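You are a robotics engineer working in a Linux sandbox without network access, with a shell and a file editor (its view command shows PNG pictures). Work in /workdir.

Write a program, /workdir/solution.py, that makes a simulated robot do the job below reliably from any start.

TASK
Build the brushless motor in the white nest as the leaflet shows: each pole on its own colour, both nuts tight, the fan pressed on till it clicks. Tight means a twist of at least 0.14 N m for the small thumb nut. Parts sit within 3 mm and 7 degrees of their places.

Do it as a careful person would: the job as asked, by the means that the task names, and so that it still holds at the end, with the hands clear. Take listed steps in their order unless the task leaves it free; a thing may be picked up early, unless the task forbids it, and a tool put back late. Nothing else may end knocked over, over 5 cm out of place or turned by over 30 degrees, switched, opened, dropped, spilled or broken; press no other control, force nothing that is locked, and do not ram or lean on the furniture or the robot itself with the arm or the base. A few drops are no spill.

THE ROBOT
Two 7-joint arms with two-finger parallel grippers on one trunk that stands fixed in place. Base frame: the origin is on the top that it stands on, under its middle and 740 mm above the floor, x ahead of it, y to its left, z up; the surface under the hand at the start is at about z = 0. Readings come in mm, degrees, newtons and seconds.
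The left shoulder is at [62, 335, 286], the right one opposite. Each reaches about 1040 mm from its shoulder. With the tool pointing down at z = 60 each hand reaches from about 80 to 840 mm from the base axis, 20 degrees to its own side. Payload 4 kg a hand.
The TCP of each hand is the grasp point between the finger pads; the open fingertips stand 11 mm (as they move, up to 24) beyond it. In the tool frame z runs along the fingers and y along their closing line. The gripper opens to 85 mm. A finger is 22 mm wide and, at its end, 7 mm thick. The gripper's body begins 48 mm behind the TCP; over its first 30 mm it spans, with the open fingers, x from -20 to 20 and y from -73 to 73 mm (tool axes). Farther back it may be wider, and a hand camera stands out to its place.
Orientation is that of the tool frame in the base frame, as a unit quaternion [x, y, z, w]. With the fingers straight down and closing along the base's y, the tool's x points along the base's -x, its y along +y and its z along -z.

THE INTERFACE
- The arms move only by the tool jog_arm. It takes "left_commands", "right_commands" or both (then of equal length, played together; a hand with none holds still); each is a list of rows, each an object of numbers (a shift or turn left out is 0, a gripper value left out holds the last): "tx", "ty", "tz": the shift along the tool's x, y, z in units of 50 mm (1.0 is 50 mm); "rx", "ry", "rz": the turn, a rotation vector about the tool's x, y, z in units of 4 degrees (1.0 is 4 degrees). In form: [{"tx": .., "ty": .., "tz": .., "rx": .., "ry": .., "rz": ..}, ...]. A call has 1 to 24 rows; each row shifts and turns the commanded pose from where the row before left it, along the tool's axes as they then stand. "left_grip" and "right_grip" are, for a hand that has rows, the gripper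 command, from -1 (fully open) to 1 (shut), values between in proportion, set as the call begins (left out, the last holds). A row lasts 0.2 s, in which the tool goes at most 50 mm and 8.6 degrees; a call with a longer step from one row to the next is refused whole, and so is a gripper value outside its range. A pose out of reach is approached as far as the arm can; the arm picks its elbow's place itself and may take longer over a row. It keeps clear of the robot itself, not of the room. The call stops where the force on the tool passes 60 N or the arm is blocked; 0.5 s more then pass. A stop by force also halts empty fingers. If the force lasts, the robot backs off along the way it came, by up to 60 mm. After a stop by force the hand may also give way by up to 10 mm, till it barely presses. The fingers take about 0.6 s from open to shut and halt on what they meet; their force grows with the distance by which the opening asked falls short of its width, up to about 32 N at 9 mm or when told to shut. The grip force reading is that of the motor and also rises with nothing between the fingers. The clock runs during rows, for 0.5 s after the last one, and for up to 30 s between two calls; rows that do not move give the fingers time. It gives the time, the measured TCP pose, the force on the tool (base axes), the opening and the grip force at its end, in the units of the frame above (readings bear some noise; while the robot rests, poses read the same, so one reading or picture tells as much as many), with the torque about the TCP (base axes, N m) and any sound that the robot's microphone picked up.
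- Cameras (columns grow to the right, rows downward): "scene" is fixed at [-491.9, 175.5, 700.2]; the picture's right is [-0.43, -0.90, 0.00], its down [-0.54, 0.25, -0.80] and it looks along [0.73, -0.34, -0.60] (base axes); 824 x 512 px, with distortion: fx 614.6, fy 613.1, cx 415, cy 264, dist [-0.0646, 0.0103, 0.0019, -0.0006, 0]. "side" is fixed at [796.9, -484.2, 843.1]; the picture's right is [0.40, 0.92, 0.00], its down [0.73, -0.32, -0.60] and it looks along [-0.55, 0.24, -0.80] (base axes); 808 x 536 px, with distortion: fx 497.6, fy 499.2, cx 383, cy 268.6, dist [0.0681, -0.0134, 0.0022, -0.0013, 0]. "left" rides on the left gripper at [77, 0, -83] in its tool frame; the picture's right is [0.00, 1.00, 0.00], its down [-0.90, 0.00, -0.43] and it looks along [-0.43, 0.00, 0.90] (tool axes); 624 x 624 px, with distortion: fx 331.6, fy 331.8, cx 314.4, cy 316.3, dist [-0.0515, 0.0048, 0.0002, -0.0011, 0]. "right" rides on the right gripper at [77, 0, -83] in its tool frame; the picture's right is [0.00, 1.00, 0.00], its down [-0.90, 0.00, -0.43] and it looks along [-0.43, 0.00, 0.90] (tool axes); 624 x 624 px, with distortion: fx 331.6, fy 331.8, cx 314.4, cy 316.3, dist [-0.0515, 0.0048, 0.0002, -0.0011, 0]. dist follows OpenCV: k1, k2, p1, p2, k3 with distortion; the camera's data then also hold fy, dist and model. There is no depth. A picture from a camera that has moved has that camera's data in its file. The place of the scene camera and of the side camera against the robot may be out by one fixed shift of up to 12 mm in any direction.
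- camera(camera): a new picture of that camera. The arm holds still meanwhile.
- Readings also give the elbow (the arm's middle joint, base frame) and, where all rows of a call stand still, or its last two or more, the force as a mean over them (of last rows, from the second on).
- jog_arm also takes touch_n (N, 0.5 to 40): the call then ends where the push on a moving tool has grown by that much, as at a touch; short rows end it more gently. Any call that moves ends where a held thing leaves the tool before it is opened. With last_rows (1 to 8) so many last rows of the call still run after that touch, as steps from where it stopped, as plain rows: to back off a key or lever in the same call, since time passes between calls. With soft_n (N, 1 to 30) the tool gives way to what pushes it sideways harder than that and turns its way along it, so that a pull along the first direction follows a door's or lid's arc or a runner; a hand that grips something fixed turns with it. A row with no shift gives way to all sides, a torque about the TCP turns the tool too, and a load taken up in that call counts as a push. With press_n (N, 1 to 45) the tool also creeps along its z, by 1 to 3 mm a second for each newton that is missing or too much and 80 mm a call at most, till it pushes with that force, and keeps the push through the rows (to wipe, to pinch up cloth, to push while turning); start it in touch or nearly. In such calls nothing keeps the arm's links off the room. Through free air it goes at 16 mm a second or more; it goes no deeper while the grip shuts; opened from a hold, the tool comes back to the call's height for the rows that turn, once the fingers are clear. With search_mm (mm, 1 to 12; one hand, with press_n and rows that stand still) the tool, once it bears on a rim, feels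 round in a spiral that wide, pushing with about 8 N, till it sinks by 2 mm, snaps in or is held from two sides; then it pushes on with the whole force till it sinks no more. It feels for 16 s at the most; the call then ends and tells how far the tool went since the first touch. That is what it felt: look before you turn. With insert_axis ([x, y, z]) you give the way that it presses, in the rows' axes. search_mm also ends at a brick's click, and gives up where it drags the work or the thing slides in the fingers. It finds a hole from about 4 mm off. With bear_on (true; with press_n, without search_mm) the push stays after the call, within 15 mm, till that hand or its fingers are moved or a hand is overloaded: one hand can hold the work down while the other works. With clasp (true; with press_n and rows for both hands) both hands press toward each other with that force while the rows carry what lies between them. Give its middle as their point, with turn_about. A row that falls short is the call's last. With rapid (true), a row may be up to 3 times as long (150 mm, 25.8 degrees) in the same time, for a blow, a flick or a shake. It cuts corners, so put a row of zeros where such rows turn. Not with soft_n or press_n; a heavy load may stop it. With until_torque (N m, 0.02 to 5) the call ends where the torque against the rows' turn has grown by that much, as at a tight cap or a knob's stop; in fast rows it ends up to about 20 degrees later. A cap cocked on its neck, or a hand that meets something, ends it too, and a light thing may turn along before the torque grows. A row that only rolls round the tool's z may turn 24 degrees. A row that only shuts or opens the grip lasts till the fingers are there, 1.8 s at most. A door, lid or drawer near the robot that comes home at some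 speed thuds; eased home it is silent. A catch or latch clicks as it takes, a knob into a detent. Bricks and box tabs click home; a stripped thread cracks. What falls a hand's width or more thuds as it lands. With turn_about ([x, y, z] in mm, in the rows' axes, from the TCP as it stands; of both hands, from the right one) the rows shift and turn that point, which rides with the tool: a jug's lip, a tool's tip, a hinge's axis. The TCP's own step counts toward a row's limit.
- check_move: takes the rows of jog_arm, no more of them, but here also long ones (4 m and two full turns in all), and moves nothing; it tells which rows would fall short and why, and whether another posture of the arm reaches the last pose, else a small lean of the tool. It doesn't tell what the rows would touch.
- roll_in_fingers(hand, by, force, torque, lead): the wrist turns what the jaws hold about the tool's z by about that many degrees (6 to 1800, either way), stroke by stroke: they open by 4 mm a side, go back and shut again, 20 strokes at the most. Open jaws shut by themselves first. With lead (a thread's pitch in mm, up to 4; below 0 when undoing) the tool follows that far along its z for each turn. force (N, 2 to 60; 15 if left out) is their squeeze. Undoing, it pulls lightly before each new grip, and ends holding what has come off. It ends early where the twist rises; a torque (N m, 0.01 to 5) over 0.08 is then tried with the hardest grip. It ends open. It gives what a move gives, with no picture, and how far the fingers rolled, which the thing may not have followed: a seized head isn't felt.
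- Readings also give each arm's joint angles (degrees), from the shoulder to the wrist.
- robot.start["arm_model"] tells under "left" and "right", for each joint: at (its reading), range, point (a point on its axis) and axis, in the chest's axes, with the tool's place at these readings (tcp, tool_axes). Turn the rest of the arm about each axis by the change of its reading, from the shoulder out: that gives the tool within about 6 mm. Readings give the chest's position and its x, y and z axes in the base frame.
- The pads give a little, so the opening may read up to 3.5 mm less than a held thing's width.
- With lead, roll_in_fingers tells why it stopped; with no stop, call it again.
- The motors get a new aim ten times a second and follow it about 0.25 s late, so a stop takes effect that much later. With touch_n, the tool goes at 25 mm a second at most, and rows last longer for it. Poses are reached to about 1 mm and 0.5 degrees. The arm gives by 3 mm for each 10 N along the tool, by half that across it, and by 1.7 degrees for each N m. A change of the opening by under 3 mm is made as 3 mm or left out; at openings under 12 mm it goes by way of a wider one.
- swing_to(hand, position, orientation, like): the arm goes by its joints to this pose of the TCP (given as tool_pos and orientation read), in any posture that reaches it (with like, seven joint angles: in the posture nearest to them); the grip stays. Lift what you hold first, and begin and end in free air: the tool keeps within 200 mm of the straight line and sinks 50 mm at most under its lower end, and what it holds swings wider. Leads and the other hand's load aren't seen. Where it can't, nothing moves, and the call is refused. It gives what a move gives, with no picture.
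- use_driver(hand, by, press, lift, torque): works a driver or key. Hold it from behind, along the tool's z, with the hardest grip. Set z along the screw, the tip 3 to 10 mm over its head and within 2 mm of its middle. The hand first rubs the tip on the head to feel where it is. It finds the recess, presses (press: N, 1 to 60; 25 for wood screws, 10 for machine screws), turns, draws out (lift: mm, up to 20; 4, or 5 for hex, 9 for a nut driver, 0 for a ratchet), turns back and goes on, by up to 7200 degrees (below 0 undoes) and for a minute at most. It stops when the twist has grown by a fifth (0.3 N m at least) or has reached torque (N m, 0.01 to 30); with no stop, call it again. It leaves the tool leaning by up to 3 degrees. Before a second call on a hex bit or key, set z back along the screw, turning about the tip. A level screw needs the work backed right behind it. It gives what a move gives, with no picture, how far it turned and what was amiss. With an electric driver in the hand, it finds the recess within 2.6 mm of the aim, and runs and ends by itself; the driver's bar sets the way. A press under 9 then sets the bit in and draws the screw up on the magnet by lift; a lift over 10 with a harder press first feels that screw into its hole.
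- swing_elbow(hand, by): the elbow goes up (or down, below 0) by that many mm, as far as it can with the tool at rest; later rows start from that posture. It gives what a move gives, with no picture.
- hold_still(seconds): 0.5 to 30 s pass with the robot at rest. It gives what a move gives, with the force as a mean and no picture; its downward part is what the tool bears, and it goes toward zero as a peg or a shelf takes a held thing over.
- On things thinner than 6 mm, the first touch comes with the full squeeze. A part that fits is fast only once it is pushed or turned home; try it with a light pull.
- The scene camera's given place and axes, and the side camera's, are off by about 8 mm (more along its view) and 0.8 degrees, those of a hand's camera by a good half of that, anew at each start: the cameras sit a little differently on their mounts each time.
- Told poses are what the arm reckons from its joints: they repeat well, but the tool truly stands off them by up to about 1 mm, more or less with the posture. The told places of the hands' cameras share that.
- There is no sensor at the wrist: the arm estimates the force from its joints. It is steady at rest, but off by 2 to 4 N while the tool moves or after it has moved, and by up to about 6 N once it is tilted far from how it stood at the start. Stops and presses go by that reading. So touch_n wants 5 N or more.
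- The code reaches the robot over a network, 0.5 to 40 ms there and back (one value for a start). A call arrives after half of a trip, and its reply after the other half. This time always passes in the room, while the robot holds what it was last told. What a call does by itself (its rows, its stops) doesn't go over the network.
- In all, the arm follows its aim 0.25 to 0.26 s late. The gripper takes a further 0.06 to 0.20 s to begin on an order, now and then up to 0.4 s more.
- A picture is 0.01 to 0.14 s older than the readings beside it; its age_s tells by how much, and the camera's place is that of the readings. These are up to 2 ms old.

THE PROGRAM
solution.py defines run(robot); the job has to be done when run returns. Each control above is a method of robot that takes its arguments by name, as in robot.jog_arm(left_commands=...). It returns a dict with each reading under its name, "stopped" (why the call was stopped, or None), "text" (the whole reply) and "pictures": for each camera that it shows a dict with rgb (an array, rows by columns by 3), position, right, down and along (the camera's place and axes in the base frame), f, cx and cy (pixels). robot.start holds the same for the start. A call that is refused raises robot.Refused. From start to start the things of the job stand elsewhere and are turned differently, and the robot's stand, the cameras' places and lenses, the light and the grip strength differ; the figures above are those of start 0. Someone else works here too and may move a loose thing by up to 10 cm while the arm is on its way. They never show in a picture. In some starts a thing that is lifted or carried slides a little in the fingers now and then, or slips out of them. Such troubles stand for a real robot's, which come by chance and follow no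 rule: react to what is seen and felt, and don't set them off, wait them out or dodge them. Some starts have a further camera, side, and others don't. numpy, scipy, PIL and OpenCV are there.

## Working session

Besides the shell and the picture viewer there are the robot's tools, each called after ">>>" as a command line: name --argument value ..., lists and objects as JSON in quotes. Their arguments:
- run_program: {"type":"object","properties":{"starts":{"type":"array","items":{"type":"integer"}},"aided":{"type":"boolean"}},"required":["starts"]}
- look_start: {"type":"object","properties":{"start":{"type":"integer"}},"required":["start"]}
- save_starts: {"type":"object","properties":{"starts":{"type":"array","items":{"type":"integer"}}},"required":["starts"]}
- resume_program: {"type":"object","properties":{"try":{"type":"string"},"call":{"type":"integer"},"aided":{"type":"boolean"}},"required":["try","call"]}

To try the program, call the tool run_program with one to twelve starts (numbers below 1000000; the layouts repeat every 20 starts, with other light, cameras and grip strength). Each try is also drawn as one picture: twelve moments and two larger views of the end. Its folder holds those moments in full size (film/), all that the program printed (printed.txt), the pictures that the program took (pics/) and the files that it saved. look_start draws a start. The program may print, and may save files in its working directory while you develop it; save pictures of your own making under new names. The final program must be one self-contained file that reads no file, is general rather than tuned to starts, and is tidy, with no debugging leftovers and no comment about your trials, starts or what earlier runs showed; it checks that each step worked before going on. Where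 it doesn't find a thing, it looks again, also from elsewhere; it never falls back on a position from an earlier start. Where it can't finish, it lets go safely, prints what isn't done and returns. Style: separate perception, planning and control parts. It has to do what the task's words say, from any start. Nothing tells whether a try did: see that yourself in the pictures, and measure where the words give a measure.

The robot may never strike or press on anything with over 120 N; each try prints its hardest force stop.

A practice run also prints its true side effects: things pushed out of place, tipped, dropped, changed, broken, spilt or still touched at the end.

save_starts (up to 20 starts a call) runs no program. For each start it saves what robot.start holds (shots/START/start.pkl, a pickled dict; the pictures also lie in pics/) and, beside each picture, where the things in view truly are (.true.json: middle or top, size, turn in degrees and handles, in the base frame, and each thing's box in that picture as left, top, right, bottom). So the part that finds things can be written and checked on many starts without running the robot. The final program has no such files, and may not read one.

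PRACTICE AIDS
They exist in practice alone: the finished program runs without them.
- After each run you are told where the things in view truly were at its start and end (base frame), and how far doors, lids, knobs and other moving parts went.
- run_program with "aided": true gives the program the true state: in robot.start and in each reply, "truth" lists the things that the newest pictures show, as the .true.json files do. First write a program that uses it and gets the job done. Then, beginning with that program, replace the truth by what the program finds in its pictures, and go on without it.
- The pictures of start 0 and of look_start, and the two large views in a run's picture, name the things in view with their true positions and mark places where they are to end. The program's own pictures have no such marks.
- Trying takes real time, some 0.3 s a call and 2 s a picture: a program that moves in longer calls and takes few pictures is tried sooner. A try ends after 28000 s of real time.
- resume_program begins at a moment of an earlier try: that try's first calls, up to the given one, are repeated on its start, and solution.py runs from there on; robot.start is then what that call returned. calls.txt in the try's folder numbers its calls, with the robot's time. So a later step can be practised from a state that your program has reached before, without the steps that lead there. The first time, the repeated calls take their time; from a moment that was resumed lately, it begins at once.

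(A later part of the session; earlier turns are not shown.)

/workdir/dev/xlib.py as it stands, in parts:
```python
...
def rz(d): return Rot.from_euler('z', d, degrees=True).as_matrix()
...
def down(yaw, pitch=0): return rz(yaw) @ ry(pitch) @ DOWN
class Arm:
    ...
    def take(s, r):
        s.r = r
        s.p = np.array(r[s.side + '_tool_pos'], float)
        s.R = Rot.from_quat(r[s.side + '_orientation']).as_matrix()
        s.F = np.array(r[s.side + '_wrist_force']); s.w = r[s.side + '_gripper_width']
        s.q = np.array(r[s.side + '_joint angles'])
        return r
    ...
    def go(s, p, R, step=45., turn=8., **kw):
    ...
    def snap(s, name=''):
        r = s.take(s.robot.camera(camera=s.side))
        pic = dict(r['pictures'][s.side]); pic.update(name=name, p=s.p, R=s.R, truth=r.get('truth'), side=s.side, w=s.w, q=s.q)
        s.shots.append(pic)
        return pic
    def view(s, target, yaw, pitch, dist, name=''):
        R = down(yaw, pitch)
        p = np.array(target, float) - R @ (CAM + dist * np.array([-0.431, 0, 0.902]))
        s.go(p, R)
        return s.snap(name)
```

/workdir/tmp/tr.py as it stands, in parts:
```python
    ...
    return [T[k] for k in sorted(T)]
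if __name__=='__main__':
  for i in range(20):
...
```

```bash
cd /workdir/runs/003_start14; ls -R . | head -40; cut -c1-400 printed.txt; cat calls.txt
```

```text
.:
calls.txt
film
film.png
pics
printed.txt
solution.py

./film:
00_0s.png
01_0s.png
02_0s.png
03_0s.png
04_0s.png
05_0s.png
06_1s.png
07_1s.png
08_1s.png
09_1s.png
10_1s.png
11_1s.png

./pics:
000_left.json
000_left.png
000_right.json
000_right.png
000_scene.json
000_scene.png
000_side.json
000_side.png
002_left.json
002_left.png
/workdir/runs/003_start14 ['.link', 'solution.py', 'printed.txt', 'pics'] solution.py
['xlib.py']
['Refused', '_answer', '_n', 'start']
time_s: 0.8
left_tool_pos: [465.0, 280.2, 285.8]
left_orientation: [-0.001, 1.0, -0.001, -0.001]
left_wrist_force: [-0.2, -0.1, -1.4]
left_wrist_torque: [-0.03, -0.08, 0.04]
left_gripper_width: 85.3
left_grasp_force: 0.0
left_joint angles: [135.6, -48.2, 81.2, 94.4, 47.4, 93.6, 125.2]
left_elbow: [287.9, 538.9, 570.9]
right_tool_pos: [366.2, -88.7, 344.2]
right_orientation: [0.001, 1.0, 0.0, 0.001]
right_wrist_force: [-0.1, 0.1, -0.3]
right_wrist_torque: [-0.03, 0.01, 0.0]
right_gripper_width: 85.3
right_grasp_force: 0.0
right_joint angles: [24.1, 11.6, -17.6, 87.2, 3.6, 81.7, 138.1]
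right_elbow: [138.1, -301.0, 697.8]
left joints allow a turn about the tool's z of: [60.0, -340.0]
chest position: [0.2, -0.1, 285.7]
chest axes: [[1.0, 0.0, 0.0], [0.0, 1.0, 0.0], [0.0, 0.0, 1.0]]
dict_keys(['stopped', 'text', 'time_s', 'left_tool_pos', 'left_orientation', 'left_wrist_force', 'left_wrist_torque', 'left_gripper_width', 'left_grasp_force', 'left_joint angles', 'left_elbow', 'right_tool_pos', 'right_orientation', 'right_wrist_force', 'right_wrist_torque', 'right_gripper_width', 'right_grasp_force', 'right_joint angles', 'right_elbow', "left joints allow a turn about the tool's
taken
dict_keys(['stopped', 'text', 'taken', 'truth', 'pictures']) ['left']
left hand would fall short: row 2, 3 (row 2: joint 6, 7 at its end (1 is at the shoulder); short by 1.0 mm and 85.0 degrees; another posture of the arm reaches the last pose)
dict_keys(['stopped', 'text', 'left hand would fall short', 'truth', 'pictures'])
left hand would fall short: row 1 (row 1: joint 1 at its end (1 is at the shoulder); short by 746.0 mm and 0.0 degrees; no clear posture reaches the last pose from here)
dict_keys(['stopped', 'text', 'left hand would fall short', 'truth', 'pictures'])
[{'name': 'front flange', 'centre': [375.0, 300.0, 36.0], 'size': [86.0, 56.0, 72.0], 'yaw': -21.0, 'tilt': 0, 'foot_top_z': [0.0, 73.0]}, {'name': 'red stator pole', 'centre': [313.0, -338.0, 18.0], 'size': [12.0, 24.0, 36.0], 'yaw': 81.0, 'tilt': 0, 'foot_top_z': [0.0, 36.0]}, {'name': 'yellow stator pole', 'centre': [420.0, 32.0, 18.0], 'size': [12.0, 24.0, 36.0], 'yaw': -75.0, 'tilt': 0, 'foot
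1 0.8 s jog_arm
2 0.8 s camera
3 0.8 s check_move
4 0.8 s check_move
```

```bash
cd /workdir/dev; python3 - <<'E'
s=open('xlib.py').read()
s=s.replace("r = s.take(s.robot.camera(camera=s.side))","r = s.robot.camera(camera=s.side)")
open('xlib.py','w').write(s)
E
cat > ../solution.py <<'E'
import sys, os
sys.path.insert(0, '/workdir/dev')
from xlib import *
def run(robot):
    L = Arm(robot, 'left'); Rr = Arm(robot, 'right')
    Rr.go([300, -330, 300], down(0))
    c = np.array([638, 73, 133.]); u = rz(13) @ [0, 1, 0]; v = rz(13) @ [0.588, 0, 0.809]
    for a, b in ((105, 70), (-105, 70), (-105, -40), (105, -40), (0, 20)):
        L.view(c + a * u + b * v, 13, -28, 175, 'leaf')
    L.go([375, 300, 220], down(0))
    for yaw, pitch, d in ((0, 25, 190), (0, 0, 185), (-45, -15, 185), (69, -15, 185)):
        L.view([375, 300, 20], yaw, pitch, d, 'front')
    L.go([375, 400, 200], down(0))
    for yaw, pitch, d in ((0, 25, 150), (0, -15, 150)):
        L.view([365, 456, 30], yaw, pitch, d, 'housing')
    L.go([395, 175, 220], down(0))
    for yaw, pitch, d in ((0, 0, 190), (0, -30, 190)):
        L.view([395, 175, 70], yaw, pitch, d, 'rotor')
    L.go([280, 60, 200], down(0))
    for yaw, pitch, d in ((0, 25, 170), (0, -10, 170)):
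        L.view([280, 60, 30], yaw, pitch, d, 'nest')
    pickle.dump(L.shots, open('shots.pkl', 'wb'))
E
```

```text
(no output)
```

>>> run_program --starts '[14]' --aided true

```text
start 14: the program ran to its end; ended at 34 s after 35 calls; force stops 0; side effects: none; picture: runs/004_start14/film.png
truly, at the start (base frame, mm): front flange middle [375.0, 300.0, 36.0], turned -21.0 degrees; red stator pole middle [313.0, -338.0, 18.0], turned 81.0 degrees; yellow stator pole middle [420.0, 32.0, 18.0], turned -75.0 degrees; blue stator pole middle [277.0, -284.0, 18.0], turned 29.0 degrees; red stator pole middle [439.0, -225.0, 18.0], turned -102.0 degrees; yellow stator pole middle [247.0, -109.0, 6.0], turned 5.0 degrees; blue stator pole middle [404.0, -129.0, 18.0], turned -155.0 degrees; magnet rotor middle [395.0, 175.0, 56.0], turned -90.0 degrees; connection ring middle [190.0, 93.0, 6.0], turned -4.0 degrees; stator housing middle [365.0, 456.0, 24.0], turned -3.0 degrees; rear bearing middle [314.0, 181.0, 4.0], turned 28.0 degrees; rear flange middle [188.0, -247.0, 5.0], turned 1.0 degrees; small thumb nut middle [189.0, 8.0, 7.0], turned 4.0 degrees; small thumb nut middle [216.0, -82.0, 7.0], turned 51.0 degrees; cooling fan middle [208.0, 236.0, 8.0], turned 4.0 degrees; leaflet middle [638.0, 73.0, 133.0], turned -77.0 degrees
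truly, at the end (base frame, mm): front flange middle [375.0, 300.0, 36.0], turned -21.0 degrees; red stator pole middle [313.0, -338.0, 18.0], turned 81.0 degrees; yellow stator pole middle [420.0, 32.0, 18.0], turned -75.0 degrees; blue stator pole middle [277.0, -284.0, 18.0], turned 29.0 degrees; red stator pole middle [439.0, -225.0, 18.0], turned -102.0 degrees; yellow stator pole middle [247.0, -109.0, 6.0], turned 5.0 degrees; blue stator pole middle [404.0, -129.0, 18.0], turned -155.0 degrees; magnet rotor middle [395.0, 175.0, 56.0], turned -90.0 degrees; connection ring middle [190.0, 93.0, 6.0], turned -4.0 degrees; stator housing middle [365.0, 456.0, 24.0], turned -3.0 degrees; rear bearing middle [314.0, 181.0, 4.0], turned 28.0 degrees; rear flange middle [188.0, -247.0, 5.0], turned 1.0 degrees; small thumb nut middle [189.0, 8.0, 7.0], turned 4.0 degrees; small thumb nut middle [216.0, -82.0, 7.0], turned 51.0 degrees; cooling fan middle [208.0, 236.0, 8.0], turned 4.0 degrees; leaflet middle [638.0, 73.0, 133.0], turned -77.0 degrees
.2  91.6  78.5  88.4  92.2  94. ] t 6.2
left go [558.58 162.43 167.47] err [ 1.02  0.27 -0.27] rot [ 0.05  0.19 -0.11] F [-0.2  0.3  1.5] w 85.3 q [160.8 -62.3  90.5 110.3  91.6  86.9  75. ] t 7.5
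left go [616.57  68.05 216.01] err [0.33 0.25 0.59] rot [ 0.34 -0.11 -0.18] F [-1.2  0.1  0.7] w 85.3 q [175.5 -59.8  95.9  86.2  87.3  88.   86.3] t 8.8
left go [375. 300. 220.] err [-0.3  0.5  0.8] rot [-0.23  0.34  0.34] F [-0.3 -0.2  1.3] w 85.3 q [130.3 -61.4  65.  117.7  53.6  96.2 103.9] t 10.9
left go [407.92 300.   102.17] err [ 0.08 -0.4  -0.87] rot [-0.14 -0.54 -0.09] F [ 0.   0.6 -0.2] w 85.3 q [141.8 -78.4  88.5  99.1  55.8 101.8 116.7] t 12.3
left go [372.26 300.   103.87] err [0.04 0.1  0.63] rot [-0.23  0.46  0.  ] F [0.6 0.  0.7] w 85.3 q [132.9 -70.   79.7 129.5  68.6  85.1  96.7] t 13.6
left go [357.78 317.22 100.3 ] err [ 0.42 -0.02 -0.6 ] rot [ 0.58  0.18 -0.01] F [ 0.1 -0.9  1.8] w 85.3 q [119.9 -82.2  66.6 141.6  76.3  85.7 140.5] t 15.3
left go [366.27 277.27 100.3 ] err [-0.17 -0.77  0.1 ] rot [-0.41 -0.2  -0.16] F [-0.4  1.4 -0.6] w 85.3 q [152.2 -68.9  83.7 131.1  71.7  96.1   8. ] t 19.4
left go [375. 400. 200.] err [0.3 1.  0. ] rot [0.34 0.   0.34] F [ 0.7 -1.2 -0.2] w 85.3 q [124.4 -80.9  51.3 118.4  60.5 117.5 106.8] t 21.9
left go [398.3  456.    72.18] err [-1.    0.2  -0.68] rot [-0.14 -0.29 -0.09] F [ 1.7 -0.4 -0.5] w 85.3 q [123.6 -82.   89.8  99.2  64.4 107.4 134.5] t 23.3
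left go [363.39 456.    83.71] err [0.31 0.1  0.29] rot [-0.24  0.4   0.08] F [-0.5 -0.7  0.4] w 85.3 q [ 99.  -77.4  76.  141.2  85.   81.7 117.4] t 25.2
left go [395. 175. 220.] err [1.4 0.7 1.1] rot [ 0.23 -0.23 -0.34] F [ 0.1  0.7 -0.7] w 85.3 q [150.1 -53.8  78.9 108.9  52.3  87.3  97.9] t 27.3
left go [390.11 175.   158.38] err [ 0.59 -0.1  -0.28] rot [-0.23 -0.23  0.11] F [0.4 0.6 1.1] w 85.3 q [152.3 -57.9  85.2 115.8  58.8  80.7  93.3] t 28.2
left go [346.58 175.   144.09] err [3.32 0.1  0.91] rot [ 0.22 -2.34  0.06] F [-0.2 -0.3  0.9] w 85.3 q [162.4 -37.3  91.9 145.2  83.   62.8  50.6] t 29.7
left go [280.  60. 200.] err [1.1 0.1 0.4] rot [-0.23 -0.23  0.  ] F [-0.3  1.4  0.2] w 85.3 q [172.9 -46.3  86.  114.5  47.8  76.2  76.4] t 31.1
left go [313.11  60.    92.17] err [-0.21 -0.4   0.03] rot [0.39 0.04 0.15] F [ 1.7 -0.3 -0.1] w 85.3 q [172.3 -71.6  97.2 102.3  47.9  79.4  93.1] t 32.6
left go [271.46  60.    99.92] err [20.14  0.6  -3.02] rot [  0.23 -16.65   0.02] F [ 1.7 -1.  -0.4] w 85.3 q [175.4 -63.   93.8 118.2  60.8  72.2  72.3] t 33.7
```

```bash
cd /workdir; cat > dev/show.py <<'E'
import sys, pickle, cv2, numpy as np
# show.py run idx,idx,... [crop] [scale] [cols]
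def load(run):
    import glob
    return pickle.load(open(glob.glob(f'/workdir/runs/{run}*/shots.pkl')[0],'rb'))
def tile(ims, cols):
    h=max(i.shape[0] for i in ims); w=max(i.shape[1] for i in ims)
    ims=[cv2.copyMakeBorder(i,0,h-i.shape[0],0,w-i.shape[1],0) for i in ims]
    while len(ims)%cols: ims.append(np.zeros_like(ims[0]))
    return np.vstack([np.hstack(ims[i:i+cols]) for i in range(0,len(ims),cols)])
if __name__=='__main__':
    S=load(sys.argv[1]); idx=[int(a) for a in sys.argv[2].split(',')]
    c=int(sys.argv[3]); sc=float(sys.argv[4]); cols=int(sys.argv[5]); dy=int(sys.argv[6]) if len(sys.argv)>6 else 0
    g=float(sys.argv[7]) if len(sys.argv)>7 else 1
    ims=[]
    for i in idx:
        im=S[i]['rgb'][max(0,312-c//2+dy):312+c//2+dy,312-c//2:312+c//2]
        im=(255*(im/255.)**g).astype(np.uint8)
        im=cv2.resize(im,None,fx=sc,fy=sc,interpolation=cv2.INTER_CUBIC)
        im=np.ascontiguousarray(im[::-1,::-1]); cv2.putText(im,f"{i} {S[i]['name']}",(4,18),0,0.6,(255,255,0),1)
        ims.append(im)
    cv2.imwrite('/workdir/tmp/a.png',tile(ims,cols)[...,::-1])
E
python3 dev/show.py 004 0,1,3,2 500 1.7 2 -60
```

```text
(no output)
```

View /workdir/tmp/a.png

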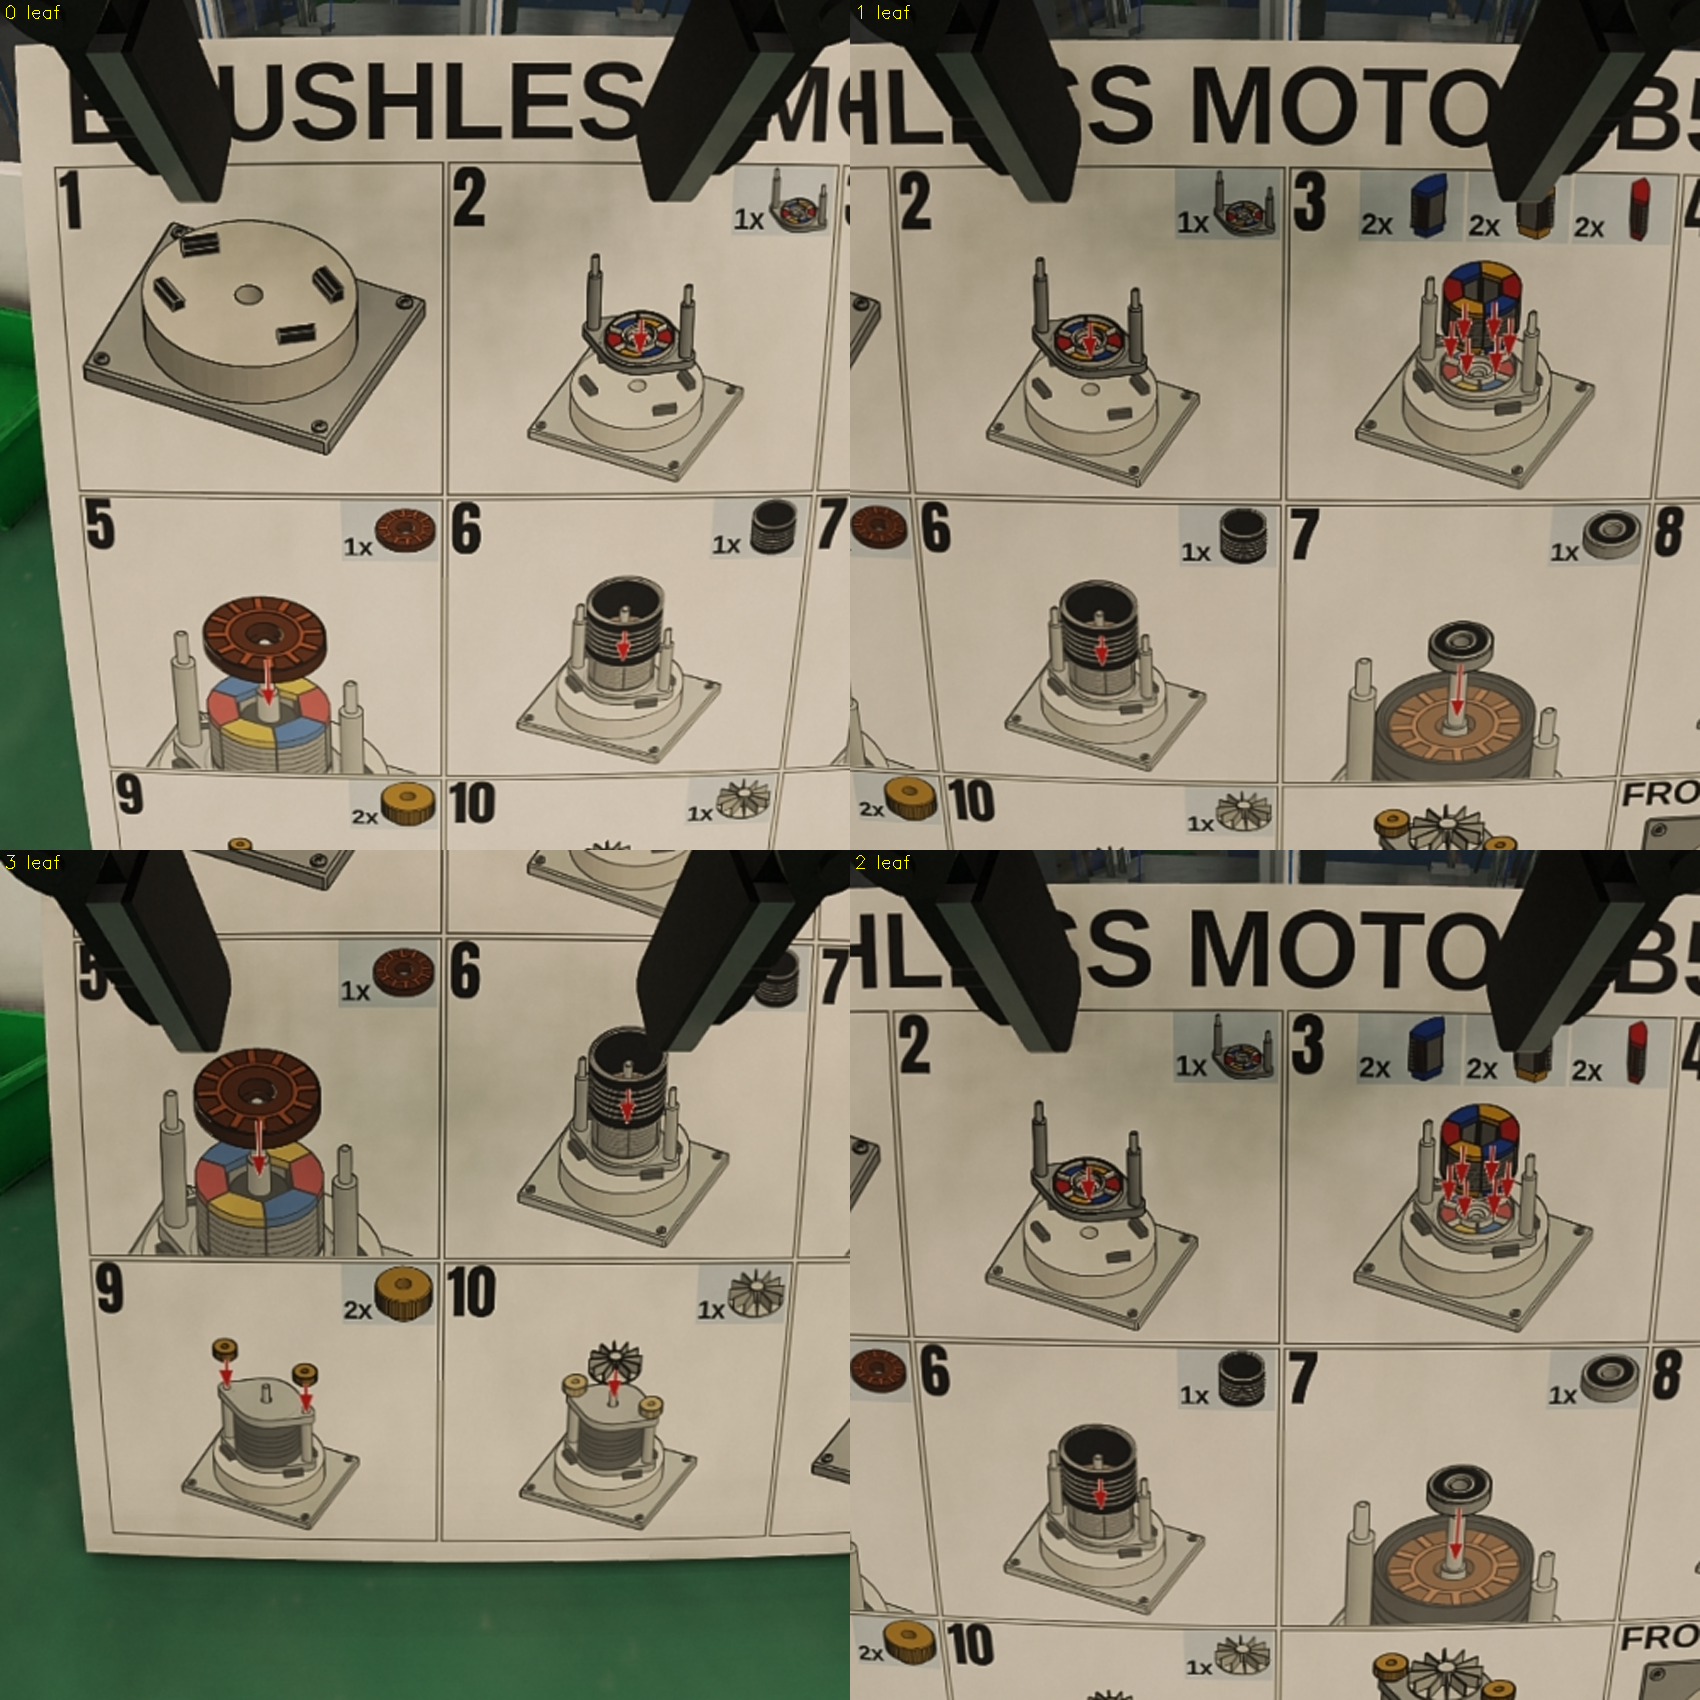

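```bash
cd /workdir; python3 dev/show.py 004 5,6,7,8 240 3.5 2 0 0.8
```

```text
(no output)
```

View /workdir/tmp/a.png

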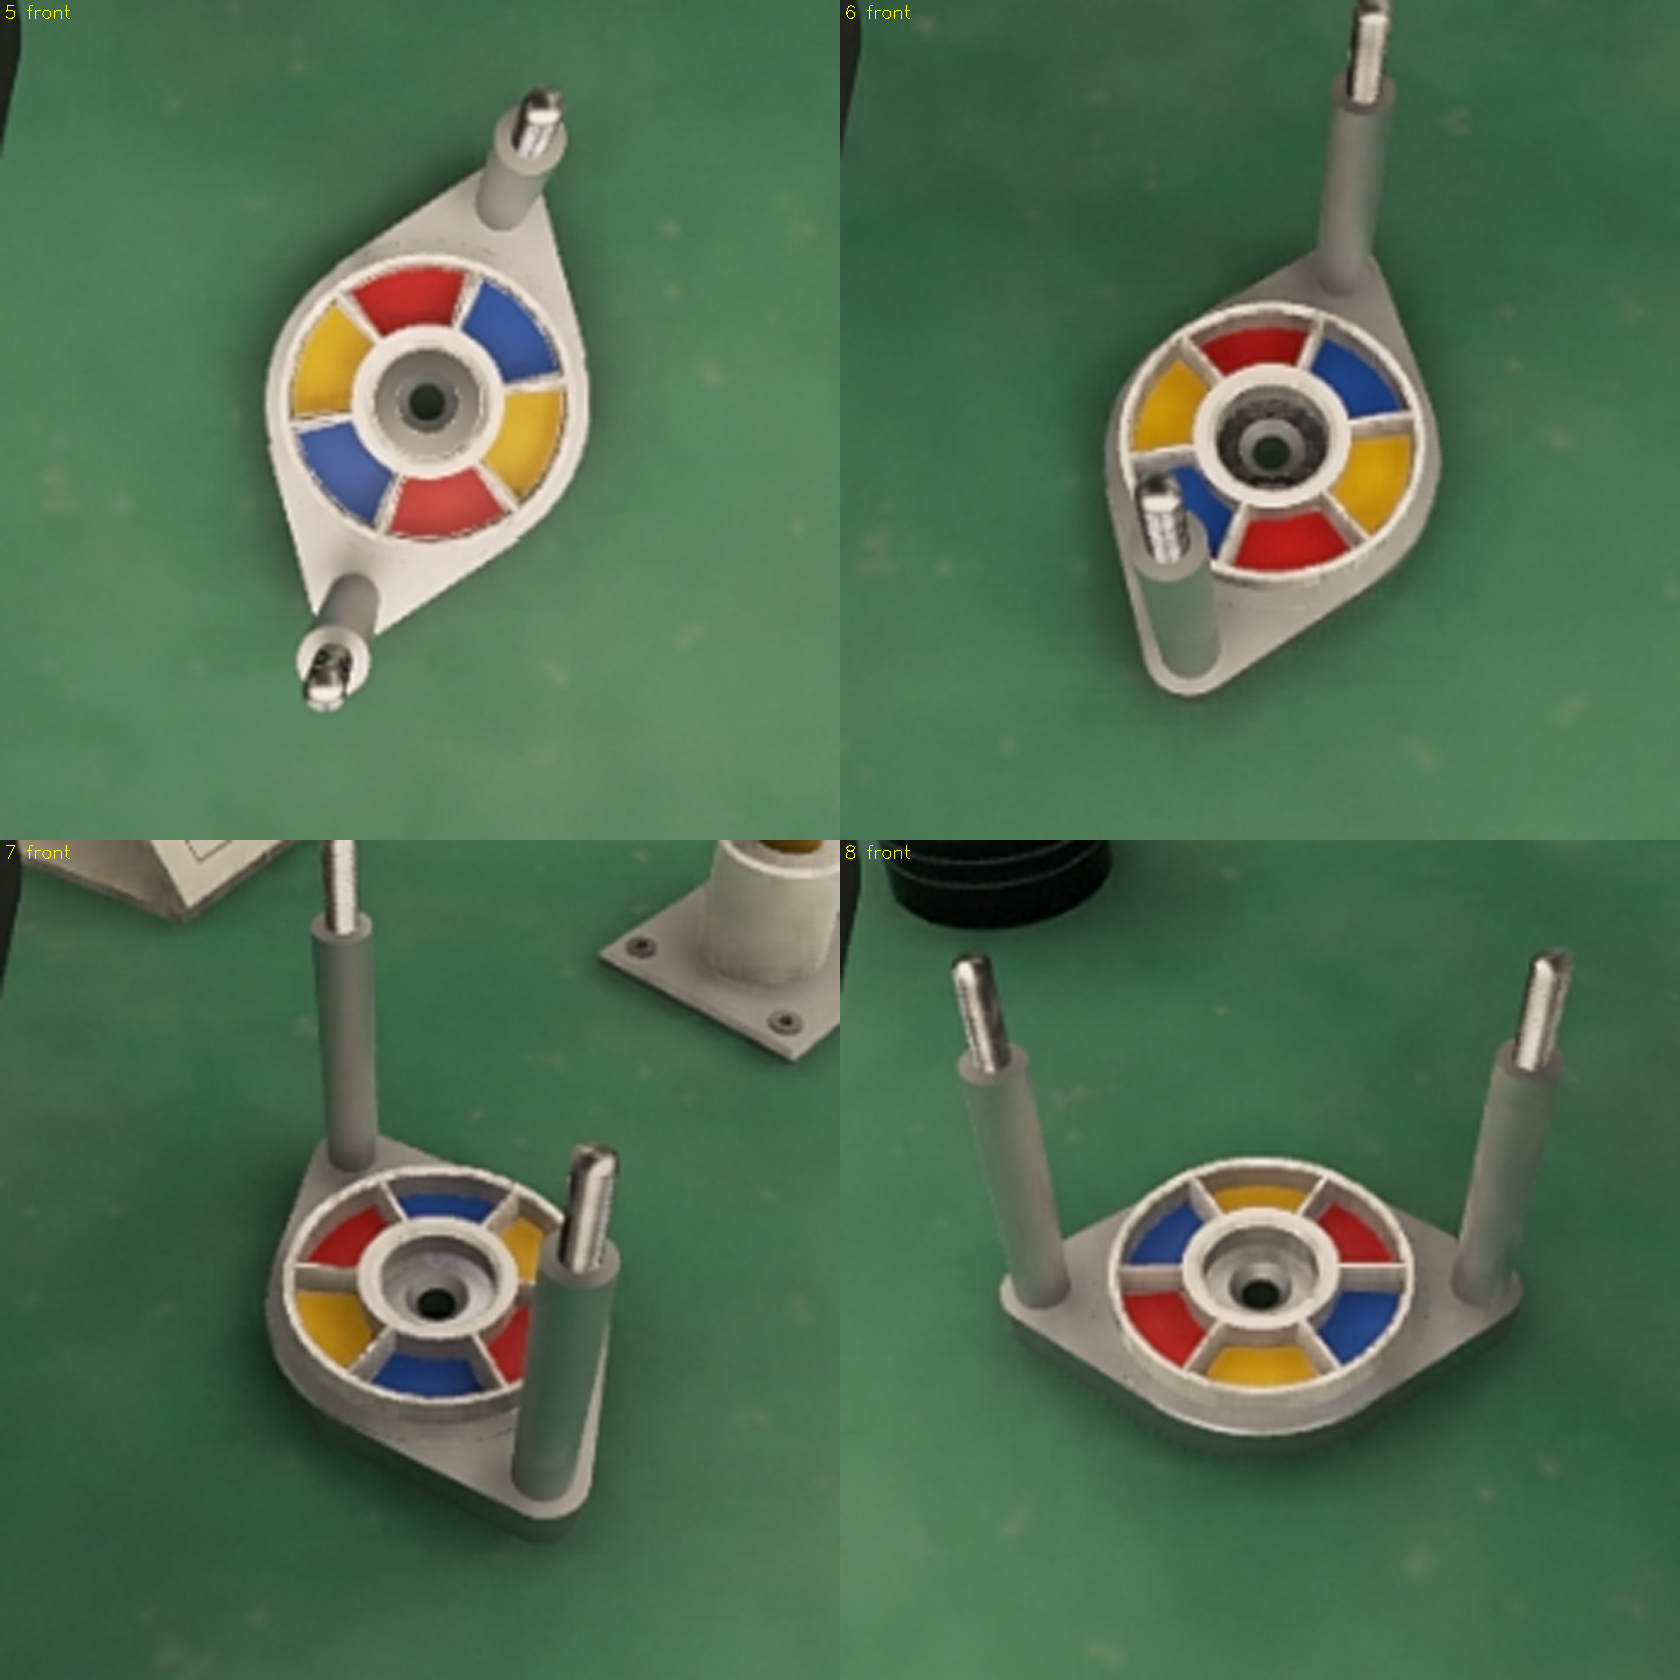

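```bash
cd /workdir; python3 dev/show.py 004 9,10,11,12,13,14 280 2.1 3 0 0.7
```

```text
(no output)
```

View /workdir/tmp/a.png

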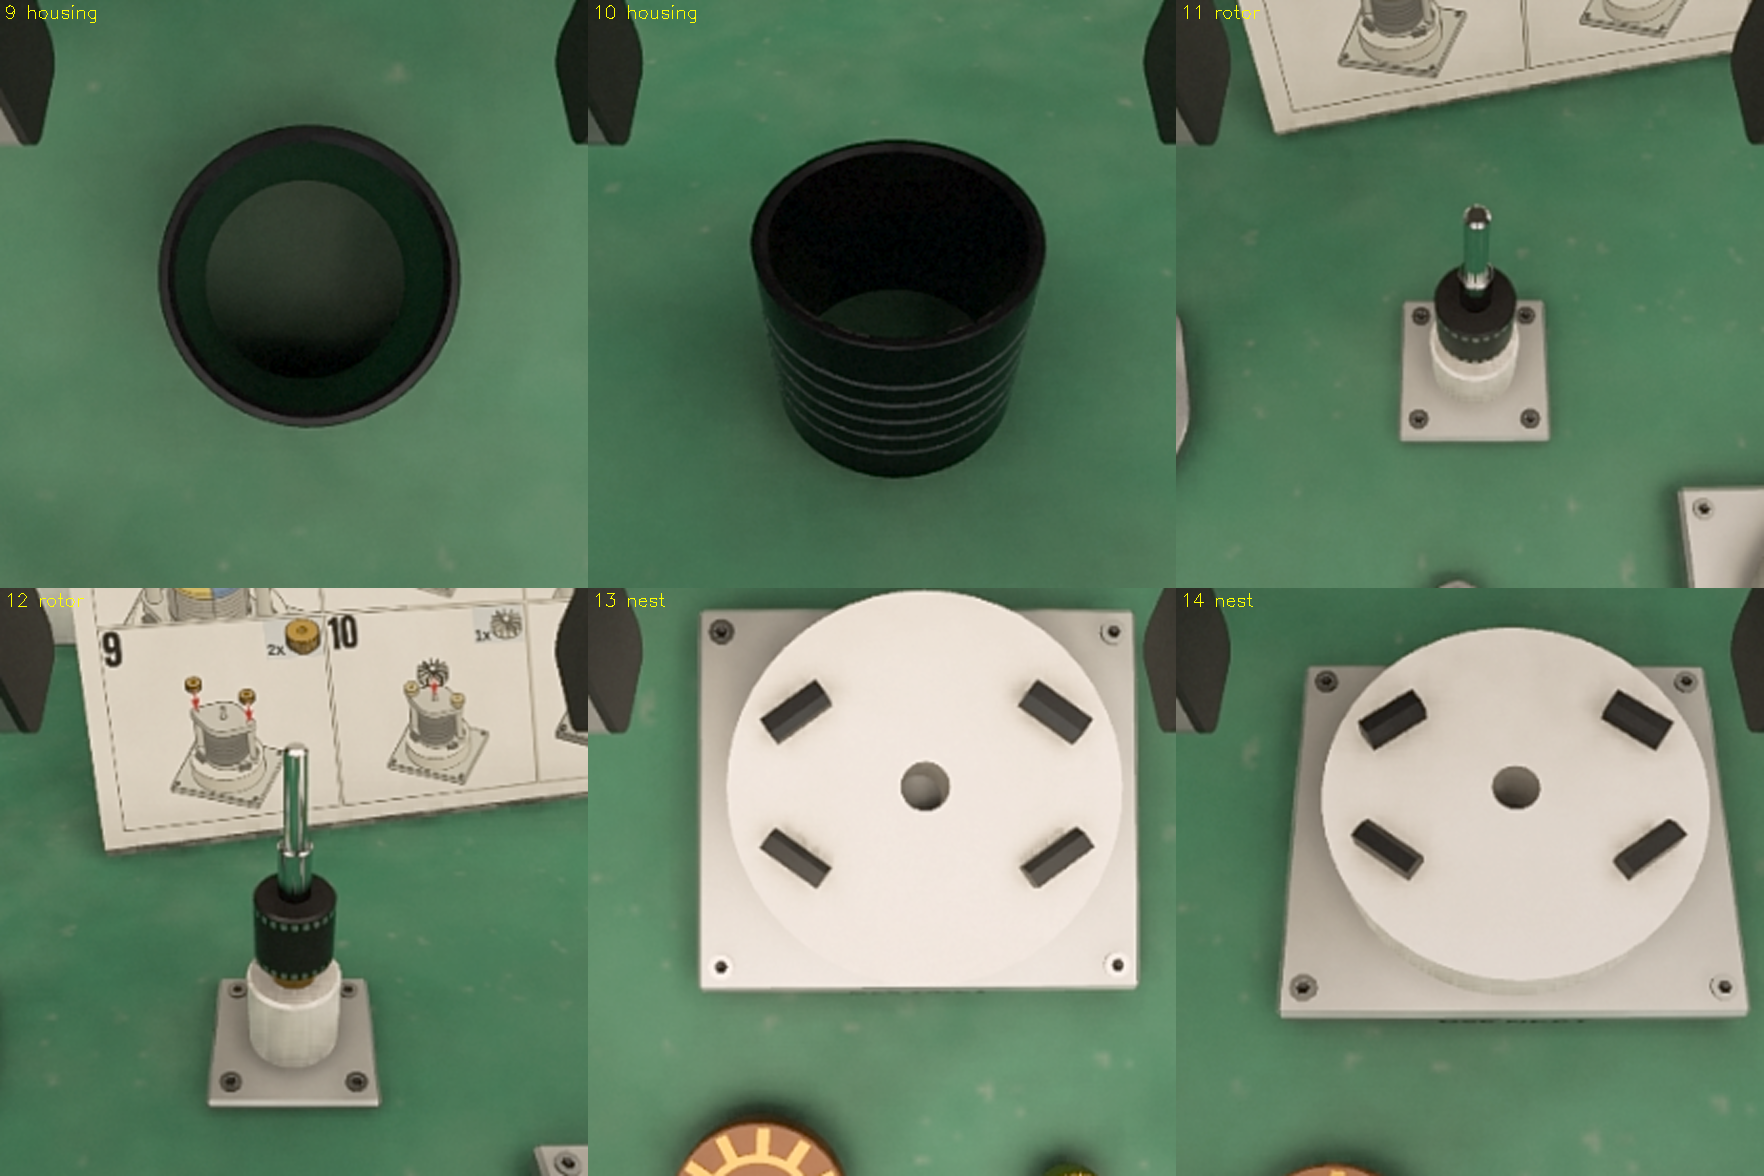

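```bash
cd /workdir/dev; cat >> xlib.py <<'E'

class Kin:
    def __init__(s, start, side):
        m = start['arm_model'][side]
        s.at = np.array(m['at']); s.lim = np.array(m['range'])
        s.pt = np.array(m['point']) + start['chest position']; s.ax = np.array(m['axis']); s.ax /= np.linalg.norm(s.ax, axis=1)[:, None]
        s.tcp = np.array(m['tcp']) + start['chest position']; s.R0 = np.array(m['tool_axes']).T
    def fk(s, q):
        R, t = np.eye(3), np.zeros(3); P, A = [], []
        for i in range(7):
            P.append(R @ s.pt[i] + t); A.append(R @ s.ax[i])
            Ri = Rot.from_rotvec(s.ax[i] * np.radians(q[i] - s.at[i])).as_matrix()
            t = t + R @ (s.pt[i] - Ri @ s.pt[i]); R = R @ Ri
        return R @ s.tcp + t, R @ s.R0, np.array(P), np.array(A)
    def ik(s, p, R, q0, hold=2):
        q = np.array(q0, float)
        for it in range(100):
            pp, RR, P, A = s.fk(q)
            e = np.r_[p - pp, 300 * Rot.from_matrix(R @ RR.T).as_rotvec()]
            if np.linalg.norm(e) < 0.05: return (q + 180) % 360 - 180
            J = np.vstack([np.cross(A, pp - P).T, 300 * A.T]); J[:, hold] = 0
            d = np.degrees(J.T @ np.linalg.solve(J @ J.T + 25 * np.eye(6), e))
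            q += d * min(1, 25 / np.abs(d).max())
        return None
def swing(a, p, R, like=None):
    kw = {} if like is None else dict(like=[float(x) for x in like])
    r = a.take(a.robot.swing_to(hand=a.side, position=[float(x) for x in p], orientation=[float(x) for x in Rot.from_matrix(R).as_quat()], **kw))
    print(a.side, 'swing', np.array(p), 'err', a.p - p, 'q', a.q, 'like', like, 't', r['time_s'], r['stopped'])
    return r
E
python3 - <<'E'
import sys; sys.path.insert(0,'/workdir/dev')
from xlib import *
s=pickle.load(open('/workdir/shots/14/start.pkl','rb'))
for side in('left','right'):
    k=Kin(s,side)
    p,R,P,A=k.fk(np.zeros(7)); print(side,p,'\n',R,'\n',np.c_[P,A])
    for tgt in ([300,50,100],[400,330,100],[400,-330,100],[0,0,100]):
        for q0 in ([0,30,0,90,0,60,0],[0,30,0,90,0,60,120]):
            print(tgt,k.ik(np.array(tgt),down(0),q0))
E
```

```text
left [  60.05  328.51 1330.35] 
 [[-1. -0.  0.]
 [ 0. -1.  0.]
 [ 0.  0.  1.]] 
 [[  60.2   329.9   157.4     0.      0.     -1.  ]
 [  60.14  335.27  285.7    -0.      1.      0.  ]
 [  60.18  341.69  496.07   -0.     -0.      1.  ]
 [  60.12  335.33  706.44    0.      1.     -0.  ]
 [  60.16  328.96  914.93    0.      0.      1.  ]
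 [  60.06  328.77 1020.85   -0.      1.     -0.  ]
 [  60.08  328.59 1188.35    0.      0.      1.  ]]
[300, 50, 100] [ 49.21  25.96   0.   118.1    0.    35.94 130.79]
[300, 50, 100] [ 49.21  25.96   0.   118.1    0.    35.94 130.79]
[400, 330, 100] [  -0.23   23.35    0.    123.25    0.01   33.4  -179.78]
[400, 330, 100] [  -0.23   23.36    0.    123.25    0.     33.39 -179.77]
[400, -330, 100] None
[400, -330, 100] None
[0, 0, 100] [100.1   22.96   0.   124.02   0.    33.01  79.89]
[0, 0, 100] [100.1   22.96   0.   124.02   0.    33.01  79.89]
right [  60.19 -328.68 1330.29] 
 [[-1. -0.  0.]
 [ 0. -1. -0.]
 [ 0. -0.  1.]] 
 [[  60.2  -330.1   157.4     0.      0.      1.  ]
 [  60.21 -335.47  285.7     0.      1.      0.  ]
 [  60.17 -341.85  496.13   -0.      0.     -1.  ]
 [  60.23 -335.54  706.5     0.      1.     -0.  ]
 [  60.23 -329.13  914.96   -0.      0.     -1.  ]
 [  60.26 -328.93 1020.79    0.      1.      0.  ]
 [  60.17 -328.76 1188.29   -0.      0.     -1.  ]]
[300, 50, 100] [ 57.59  33.48   0.   102.79  -0.    43.72 122.41]
[300, 50, 100] [ 57.59  33.48   0.   102.79  -0.    43.72 122.41]
[400, 330, 100] None
[400, 330, 100] None
[400, -330, 100] [  -0.19   23.35    0.    123.28   -0.01   33.37 -179.79]
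[400, -330, 100] [  -0.19   23.36    0.    123.28   -0.     33.36 -179.8 ]
[0, 0, 100] [100.11  22.98   0.   124.01  -0.    33.    79.9 ]
[0, 0, 100] [100.11  22.98   0.   124.01  -0.    33.    79.9 ]
```

```bash
cd /workdir; cat > solution.py <<'E'
import sys, os
sys.path.insert(0, '/workdir/dev')
from xlib import *
def run(robot):
    L = Arm(robot, 'left'); Rr = Arm(robot, 'right')
    kl, kr = Kin(robot.start, 'left'), Kin(robot.start, 'right')
    p = np.array([330, 250, 300.]); swing(L, p, down(90), kl.ik(p, down(90), [0,30,0,90,0,60,60]))
    def v(t, yaw, pitch, d, name):
        Rr.view(t, yaw, pitch, d, name)
    Rr.go([400, -130, 150], down(0))
    for yaw, pitch, d in ((0, 25, 140), (0, -10, 150), (-90, 0, 150), (-155, -10, 150), (-200, -10, 150)):
        v([404, -129, 25], yaw, pitch, d, 'blue')
    Rr.go([300, -130, 150], down(-90))
    for yaw, pitch, d in ((-90, 25, 130), (-90, -15, 140), (-170, -15, 140)):
        v([247, -109, 6], yaw, pitch, d, 'lying')
    for yaw, pitch, d in ((-90, 25, 130), (-90, -15, 140)):
        v([189, 8, 7], yaw, pitch, d, 'nut')
    for yaw, pitch, d in ((-90, 25, 130), (-90, -15, 140)):
        v([190, 93, 7], yaw, pitch, d, 'ring')
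    Rr.go([250, -130, 200], down(-90))
    Rr.go([300, -300, 200], down(-90))
    for yaw, pitch, d in ((-120, 25, 150), (-120, 0, 150)):
        v([313, -338, 20], yaw, pitch, d, 'red')
    Rr.go([330, -200, 300], down(-90))
    L.go([300, 181, 200], down(90))
    for yaw, pitch, d in ((90, 25, 130), (90, -5, 140)):
        L.view([314, 181, 4], yaw, pitch, d, 'bearing')
    L.go([300, 181, 200], down(90))
    L.go([200, 100, 200], down(90))
    for yaw, pitch, d in ((90, 25, 130), (90, -15, 140)):
        L.view([208, 236, 8], yaw, pitch, d, 'fan')
    pickle.dump(Rr.shots + L.shots, open('shots.pkl', 'wb'))
E
```

```text
(no output)
```

>>> run_program --starts '[14]'

```text
start 14: the program ran to its end; ended at 60 s after 45 calls; force stops 0; side effects: none; picture: runs/005_start14/film.png
truly, at the start (base frame, mm): front flange middle [375.0, 300.0, 36.0], turned -21.0 degrees; red stator pole middle [313.0, -338.0, 18.0], turned 81.0 degrees; yellow stator pole middle [420.0, 32.0, 18.0], turned -75.0 degrees; blue stator pole middle [277.0, -284.0, 18.0], turned 29.0 degrees; red stator pole middle [439.0, -225.0, 18.0], turned -102.0 degrees; yellow stator pole middle [247.0, -109.0, 6.0], turned 5.0 degrees; blue stator pole middle [404.0, -129.0, 18.0], turned -155.0 degrees; magnet rotor middle [395.0, 175.0, 56.0], turned -90.0 degrees; connection ring middle [190.0, 93.0, 6.0], turned -4.0 degrees; stator housing middle [365.0, 456.0, 24.0], turned -3.0 degrees; rear bearing middle [314.0, 181.0, 4.0], turned 28.0 degrees; rear flange middle [188.0, -247.0, 5.0], turned 1.0 degrees; small thumb nut middle [189.0, 8.0, 7.0], turned 4.0 degrees; small thumb nut middle [216.0, -82.0, 7.0], turned 51.0 degrees; cooling fan middle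 [208.0, 236.0, 8.0], turned 4.0 degrees; leaflet middle [638.0, 73.0, 133.0], turned -77.0 degrees
truly, at the end (base frame, mm): front flange middle [375.0, 300.0, 36.0], turned -21.0 degrees; red stator pole middle [313.0, -338.0, 18.0], turned 81.0 degrees; yellow stator pole middle [420.0, 32.0, 18.0], turned -75.0 degrees; blue stator pole middle [277.0, -284.0, 18.0], turned 29.0 degrees; red stator pole middle [439.0, -225.0, 18.0], turned -102.0 degrees; yellow stator pole middle [247.0, -109.0, 6.0], turned 5.0 degrees; blue stator pole middle [404.0, -129.0, 18.0], turned -155.0 degrees; magnet rotor middle [395.0, 175.0, 56.0], turned -90.0 degrees; connection ring middle [190.0, 93.0, 6.0], turned -4.0 degrees; stator housing middle [365.0, 456.0, 24.0], turned -3.0 degrees; rear bearing middle [314.0, 181.0, 4.0], turned 28.0 degrees; rear flange middle [188.0, -247.0, 5.0], turned 1.0 degrees; small thumb nut middle [189.0, 8.0, 7.0], turned 4.0 degrees; small thumb nut middle [216.0, -82.0, 7.0], turned 51.0 degrees; cooling fan middle [208.0, 236.0, 8.0], turned 4.0 degrees
 9.5  -13.62   5.21] rot [ 5.7  -5.01 13.2 ] F [ 0.3  0.3 -0.4] w 85.3 q [ 12.2  53.6 -63.2 144.9 -67.1 -38.6  89.4] t 31.0
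right go [189.     3.11  53.12] err [-1.5  -0.91 -0.22] rot [-0.13 -0.28 -0.29] F [-1.3  0.6  0.2] w 85.3 q [  35.7   57.6  -62.1  107.5 -127.4  -69.7  147.8] t 33.2
right go [190.    59.52  29.19] err [1.2  1.08 0.21] rot [-0.07  0.1  -0.06] F [ 1.4  1.2 -1.2] w 85.3 q [ 23.   57.  -59.8 134.9 -61.9 -37.7  97.7] t 35.2
right go [190.    88.11  53.12] err [-0.6  -0.61 -0.62] rot [ 0.36 -0.26 -0.13] F [-0.3  0.7  0.5] w 85.3 q [  44.8   61.4  -58.    89.9 -130.4  -75.9  154.7] t 37.4
right go [ 250. -130.  200.] err [-1.3 -1.4 -0.2] rot [-0.08  0.24  0.32] F [ 0.2  1.6 -0.6] w 85.3 q [ -17.2   41.4  -99.9  123.6 -136.3  -71.2  166.8] t 39.4
right go [ 300. -300.  200.] err [-0.4  0.9  0.5] rot [-0.57  0.08  0.16] F [0. 0. 0.] w 85.3 q [ -42.3   69.5 -125.8  128.2 -128.7 -101.8  172.8] t 40.7
right go [ 296.35 -366.84   62.18] err [ 1.45 -2.26 -0.38] rot [ 0.34 -0.27 -0.07] F [0.6 1.6 0. ] w 85.3 q [ -80.5  100.7 -115.4  144.8 -103.   -88.7  175.4] t 42.4
right go [ 306.82 -348.7    72.3 ] err [-0.62  1.4   0.7 ] rot [ 0.28  0.43 -0.1 ] F [0.4 0.2 0. ] w 85.3 q [ -55.2   60.   -88.6  139.9 -108.9  -66.8  159.6] t 44.0
right go [ 330. -200.  300.] err [-0.5 -1.  -0.1] rot [-0.41 -0.08  0.16] F [ 0.4  0.6 -0.4] w 85.3 q [ -27.8   56.  -121.5  106.8 -133.1 -104.2  175.2] t 46.0
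left go [300. 181. 200.] err [-0.3 -0.6 -0.1] rot [-0.32  0.   -0.16] F [ 0.2 -0.9  0.9] w 85.3 q [ 28.7   5.2  -3.6 123.2   0.8  51.8  57.1] t 47.1
left go [314.   214.48  26.19] err [ 0.4  -0.98  0.11] rot [ 0.42  0.06 -0.1 ] F [-1.7 -1.   0.7] w 85.3 q [-30.8  44.7 -37.2 141.9 -13.5   0.9 105.7] t 48.7
left go [314.   193.82  48.57] err [-0.4  -0.12  0.23] rot [-0.02  0.01 -0.24] F [ 0.4 -0.1  0.3] w 85.3 q [ 41.7  28.7  12.  133.2  -4.1  21.3  62.7] t 50.5
left go [300. 181. 200.] err [0.  0.5 0.2] rot [-0.08  0.08  0.32] F [ 0.2  0.3 -0.3] w 85.3 q [ 42.4   4.7  11.6 123.7  -1.1  51.7  60.3] t 51.8
left go [200. 100. 200.] err [ 1.7 -0.5  0.2] rot [ 0.24 -0.08 -0.4 ] F [0.  0.1 0.8] w 85.3 q [ 57.    3.3  -1.  125.3  -0.2  51.3  31.7] t 53.7
left go [208.   269.48  30.19] err [  -4.   -105.18  106.01] rot [-15.75  -0.37  -0.17] F [ 0.7 -1.4  0.9] w 85.3 q [ 24.    2.7 -14.6 144.7 -14.5  27.9  63.7] t 56.4
left go [208.   240.89  54.12] err [ 0.2  -1.99 -0.52] rot [ 0.29 -0.26  0.13] F [-0.2 -0.4 -0.8] w 85.3 q [ -0.1  65.7 -85.8 144.8  66.7  77.3 -48. ] t 59.8
```

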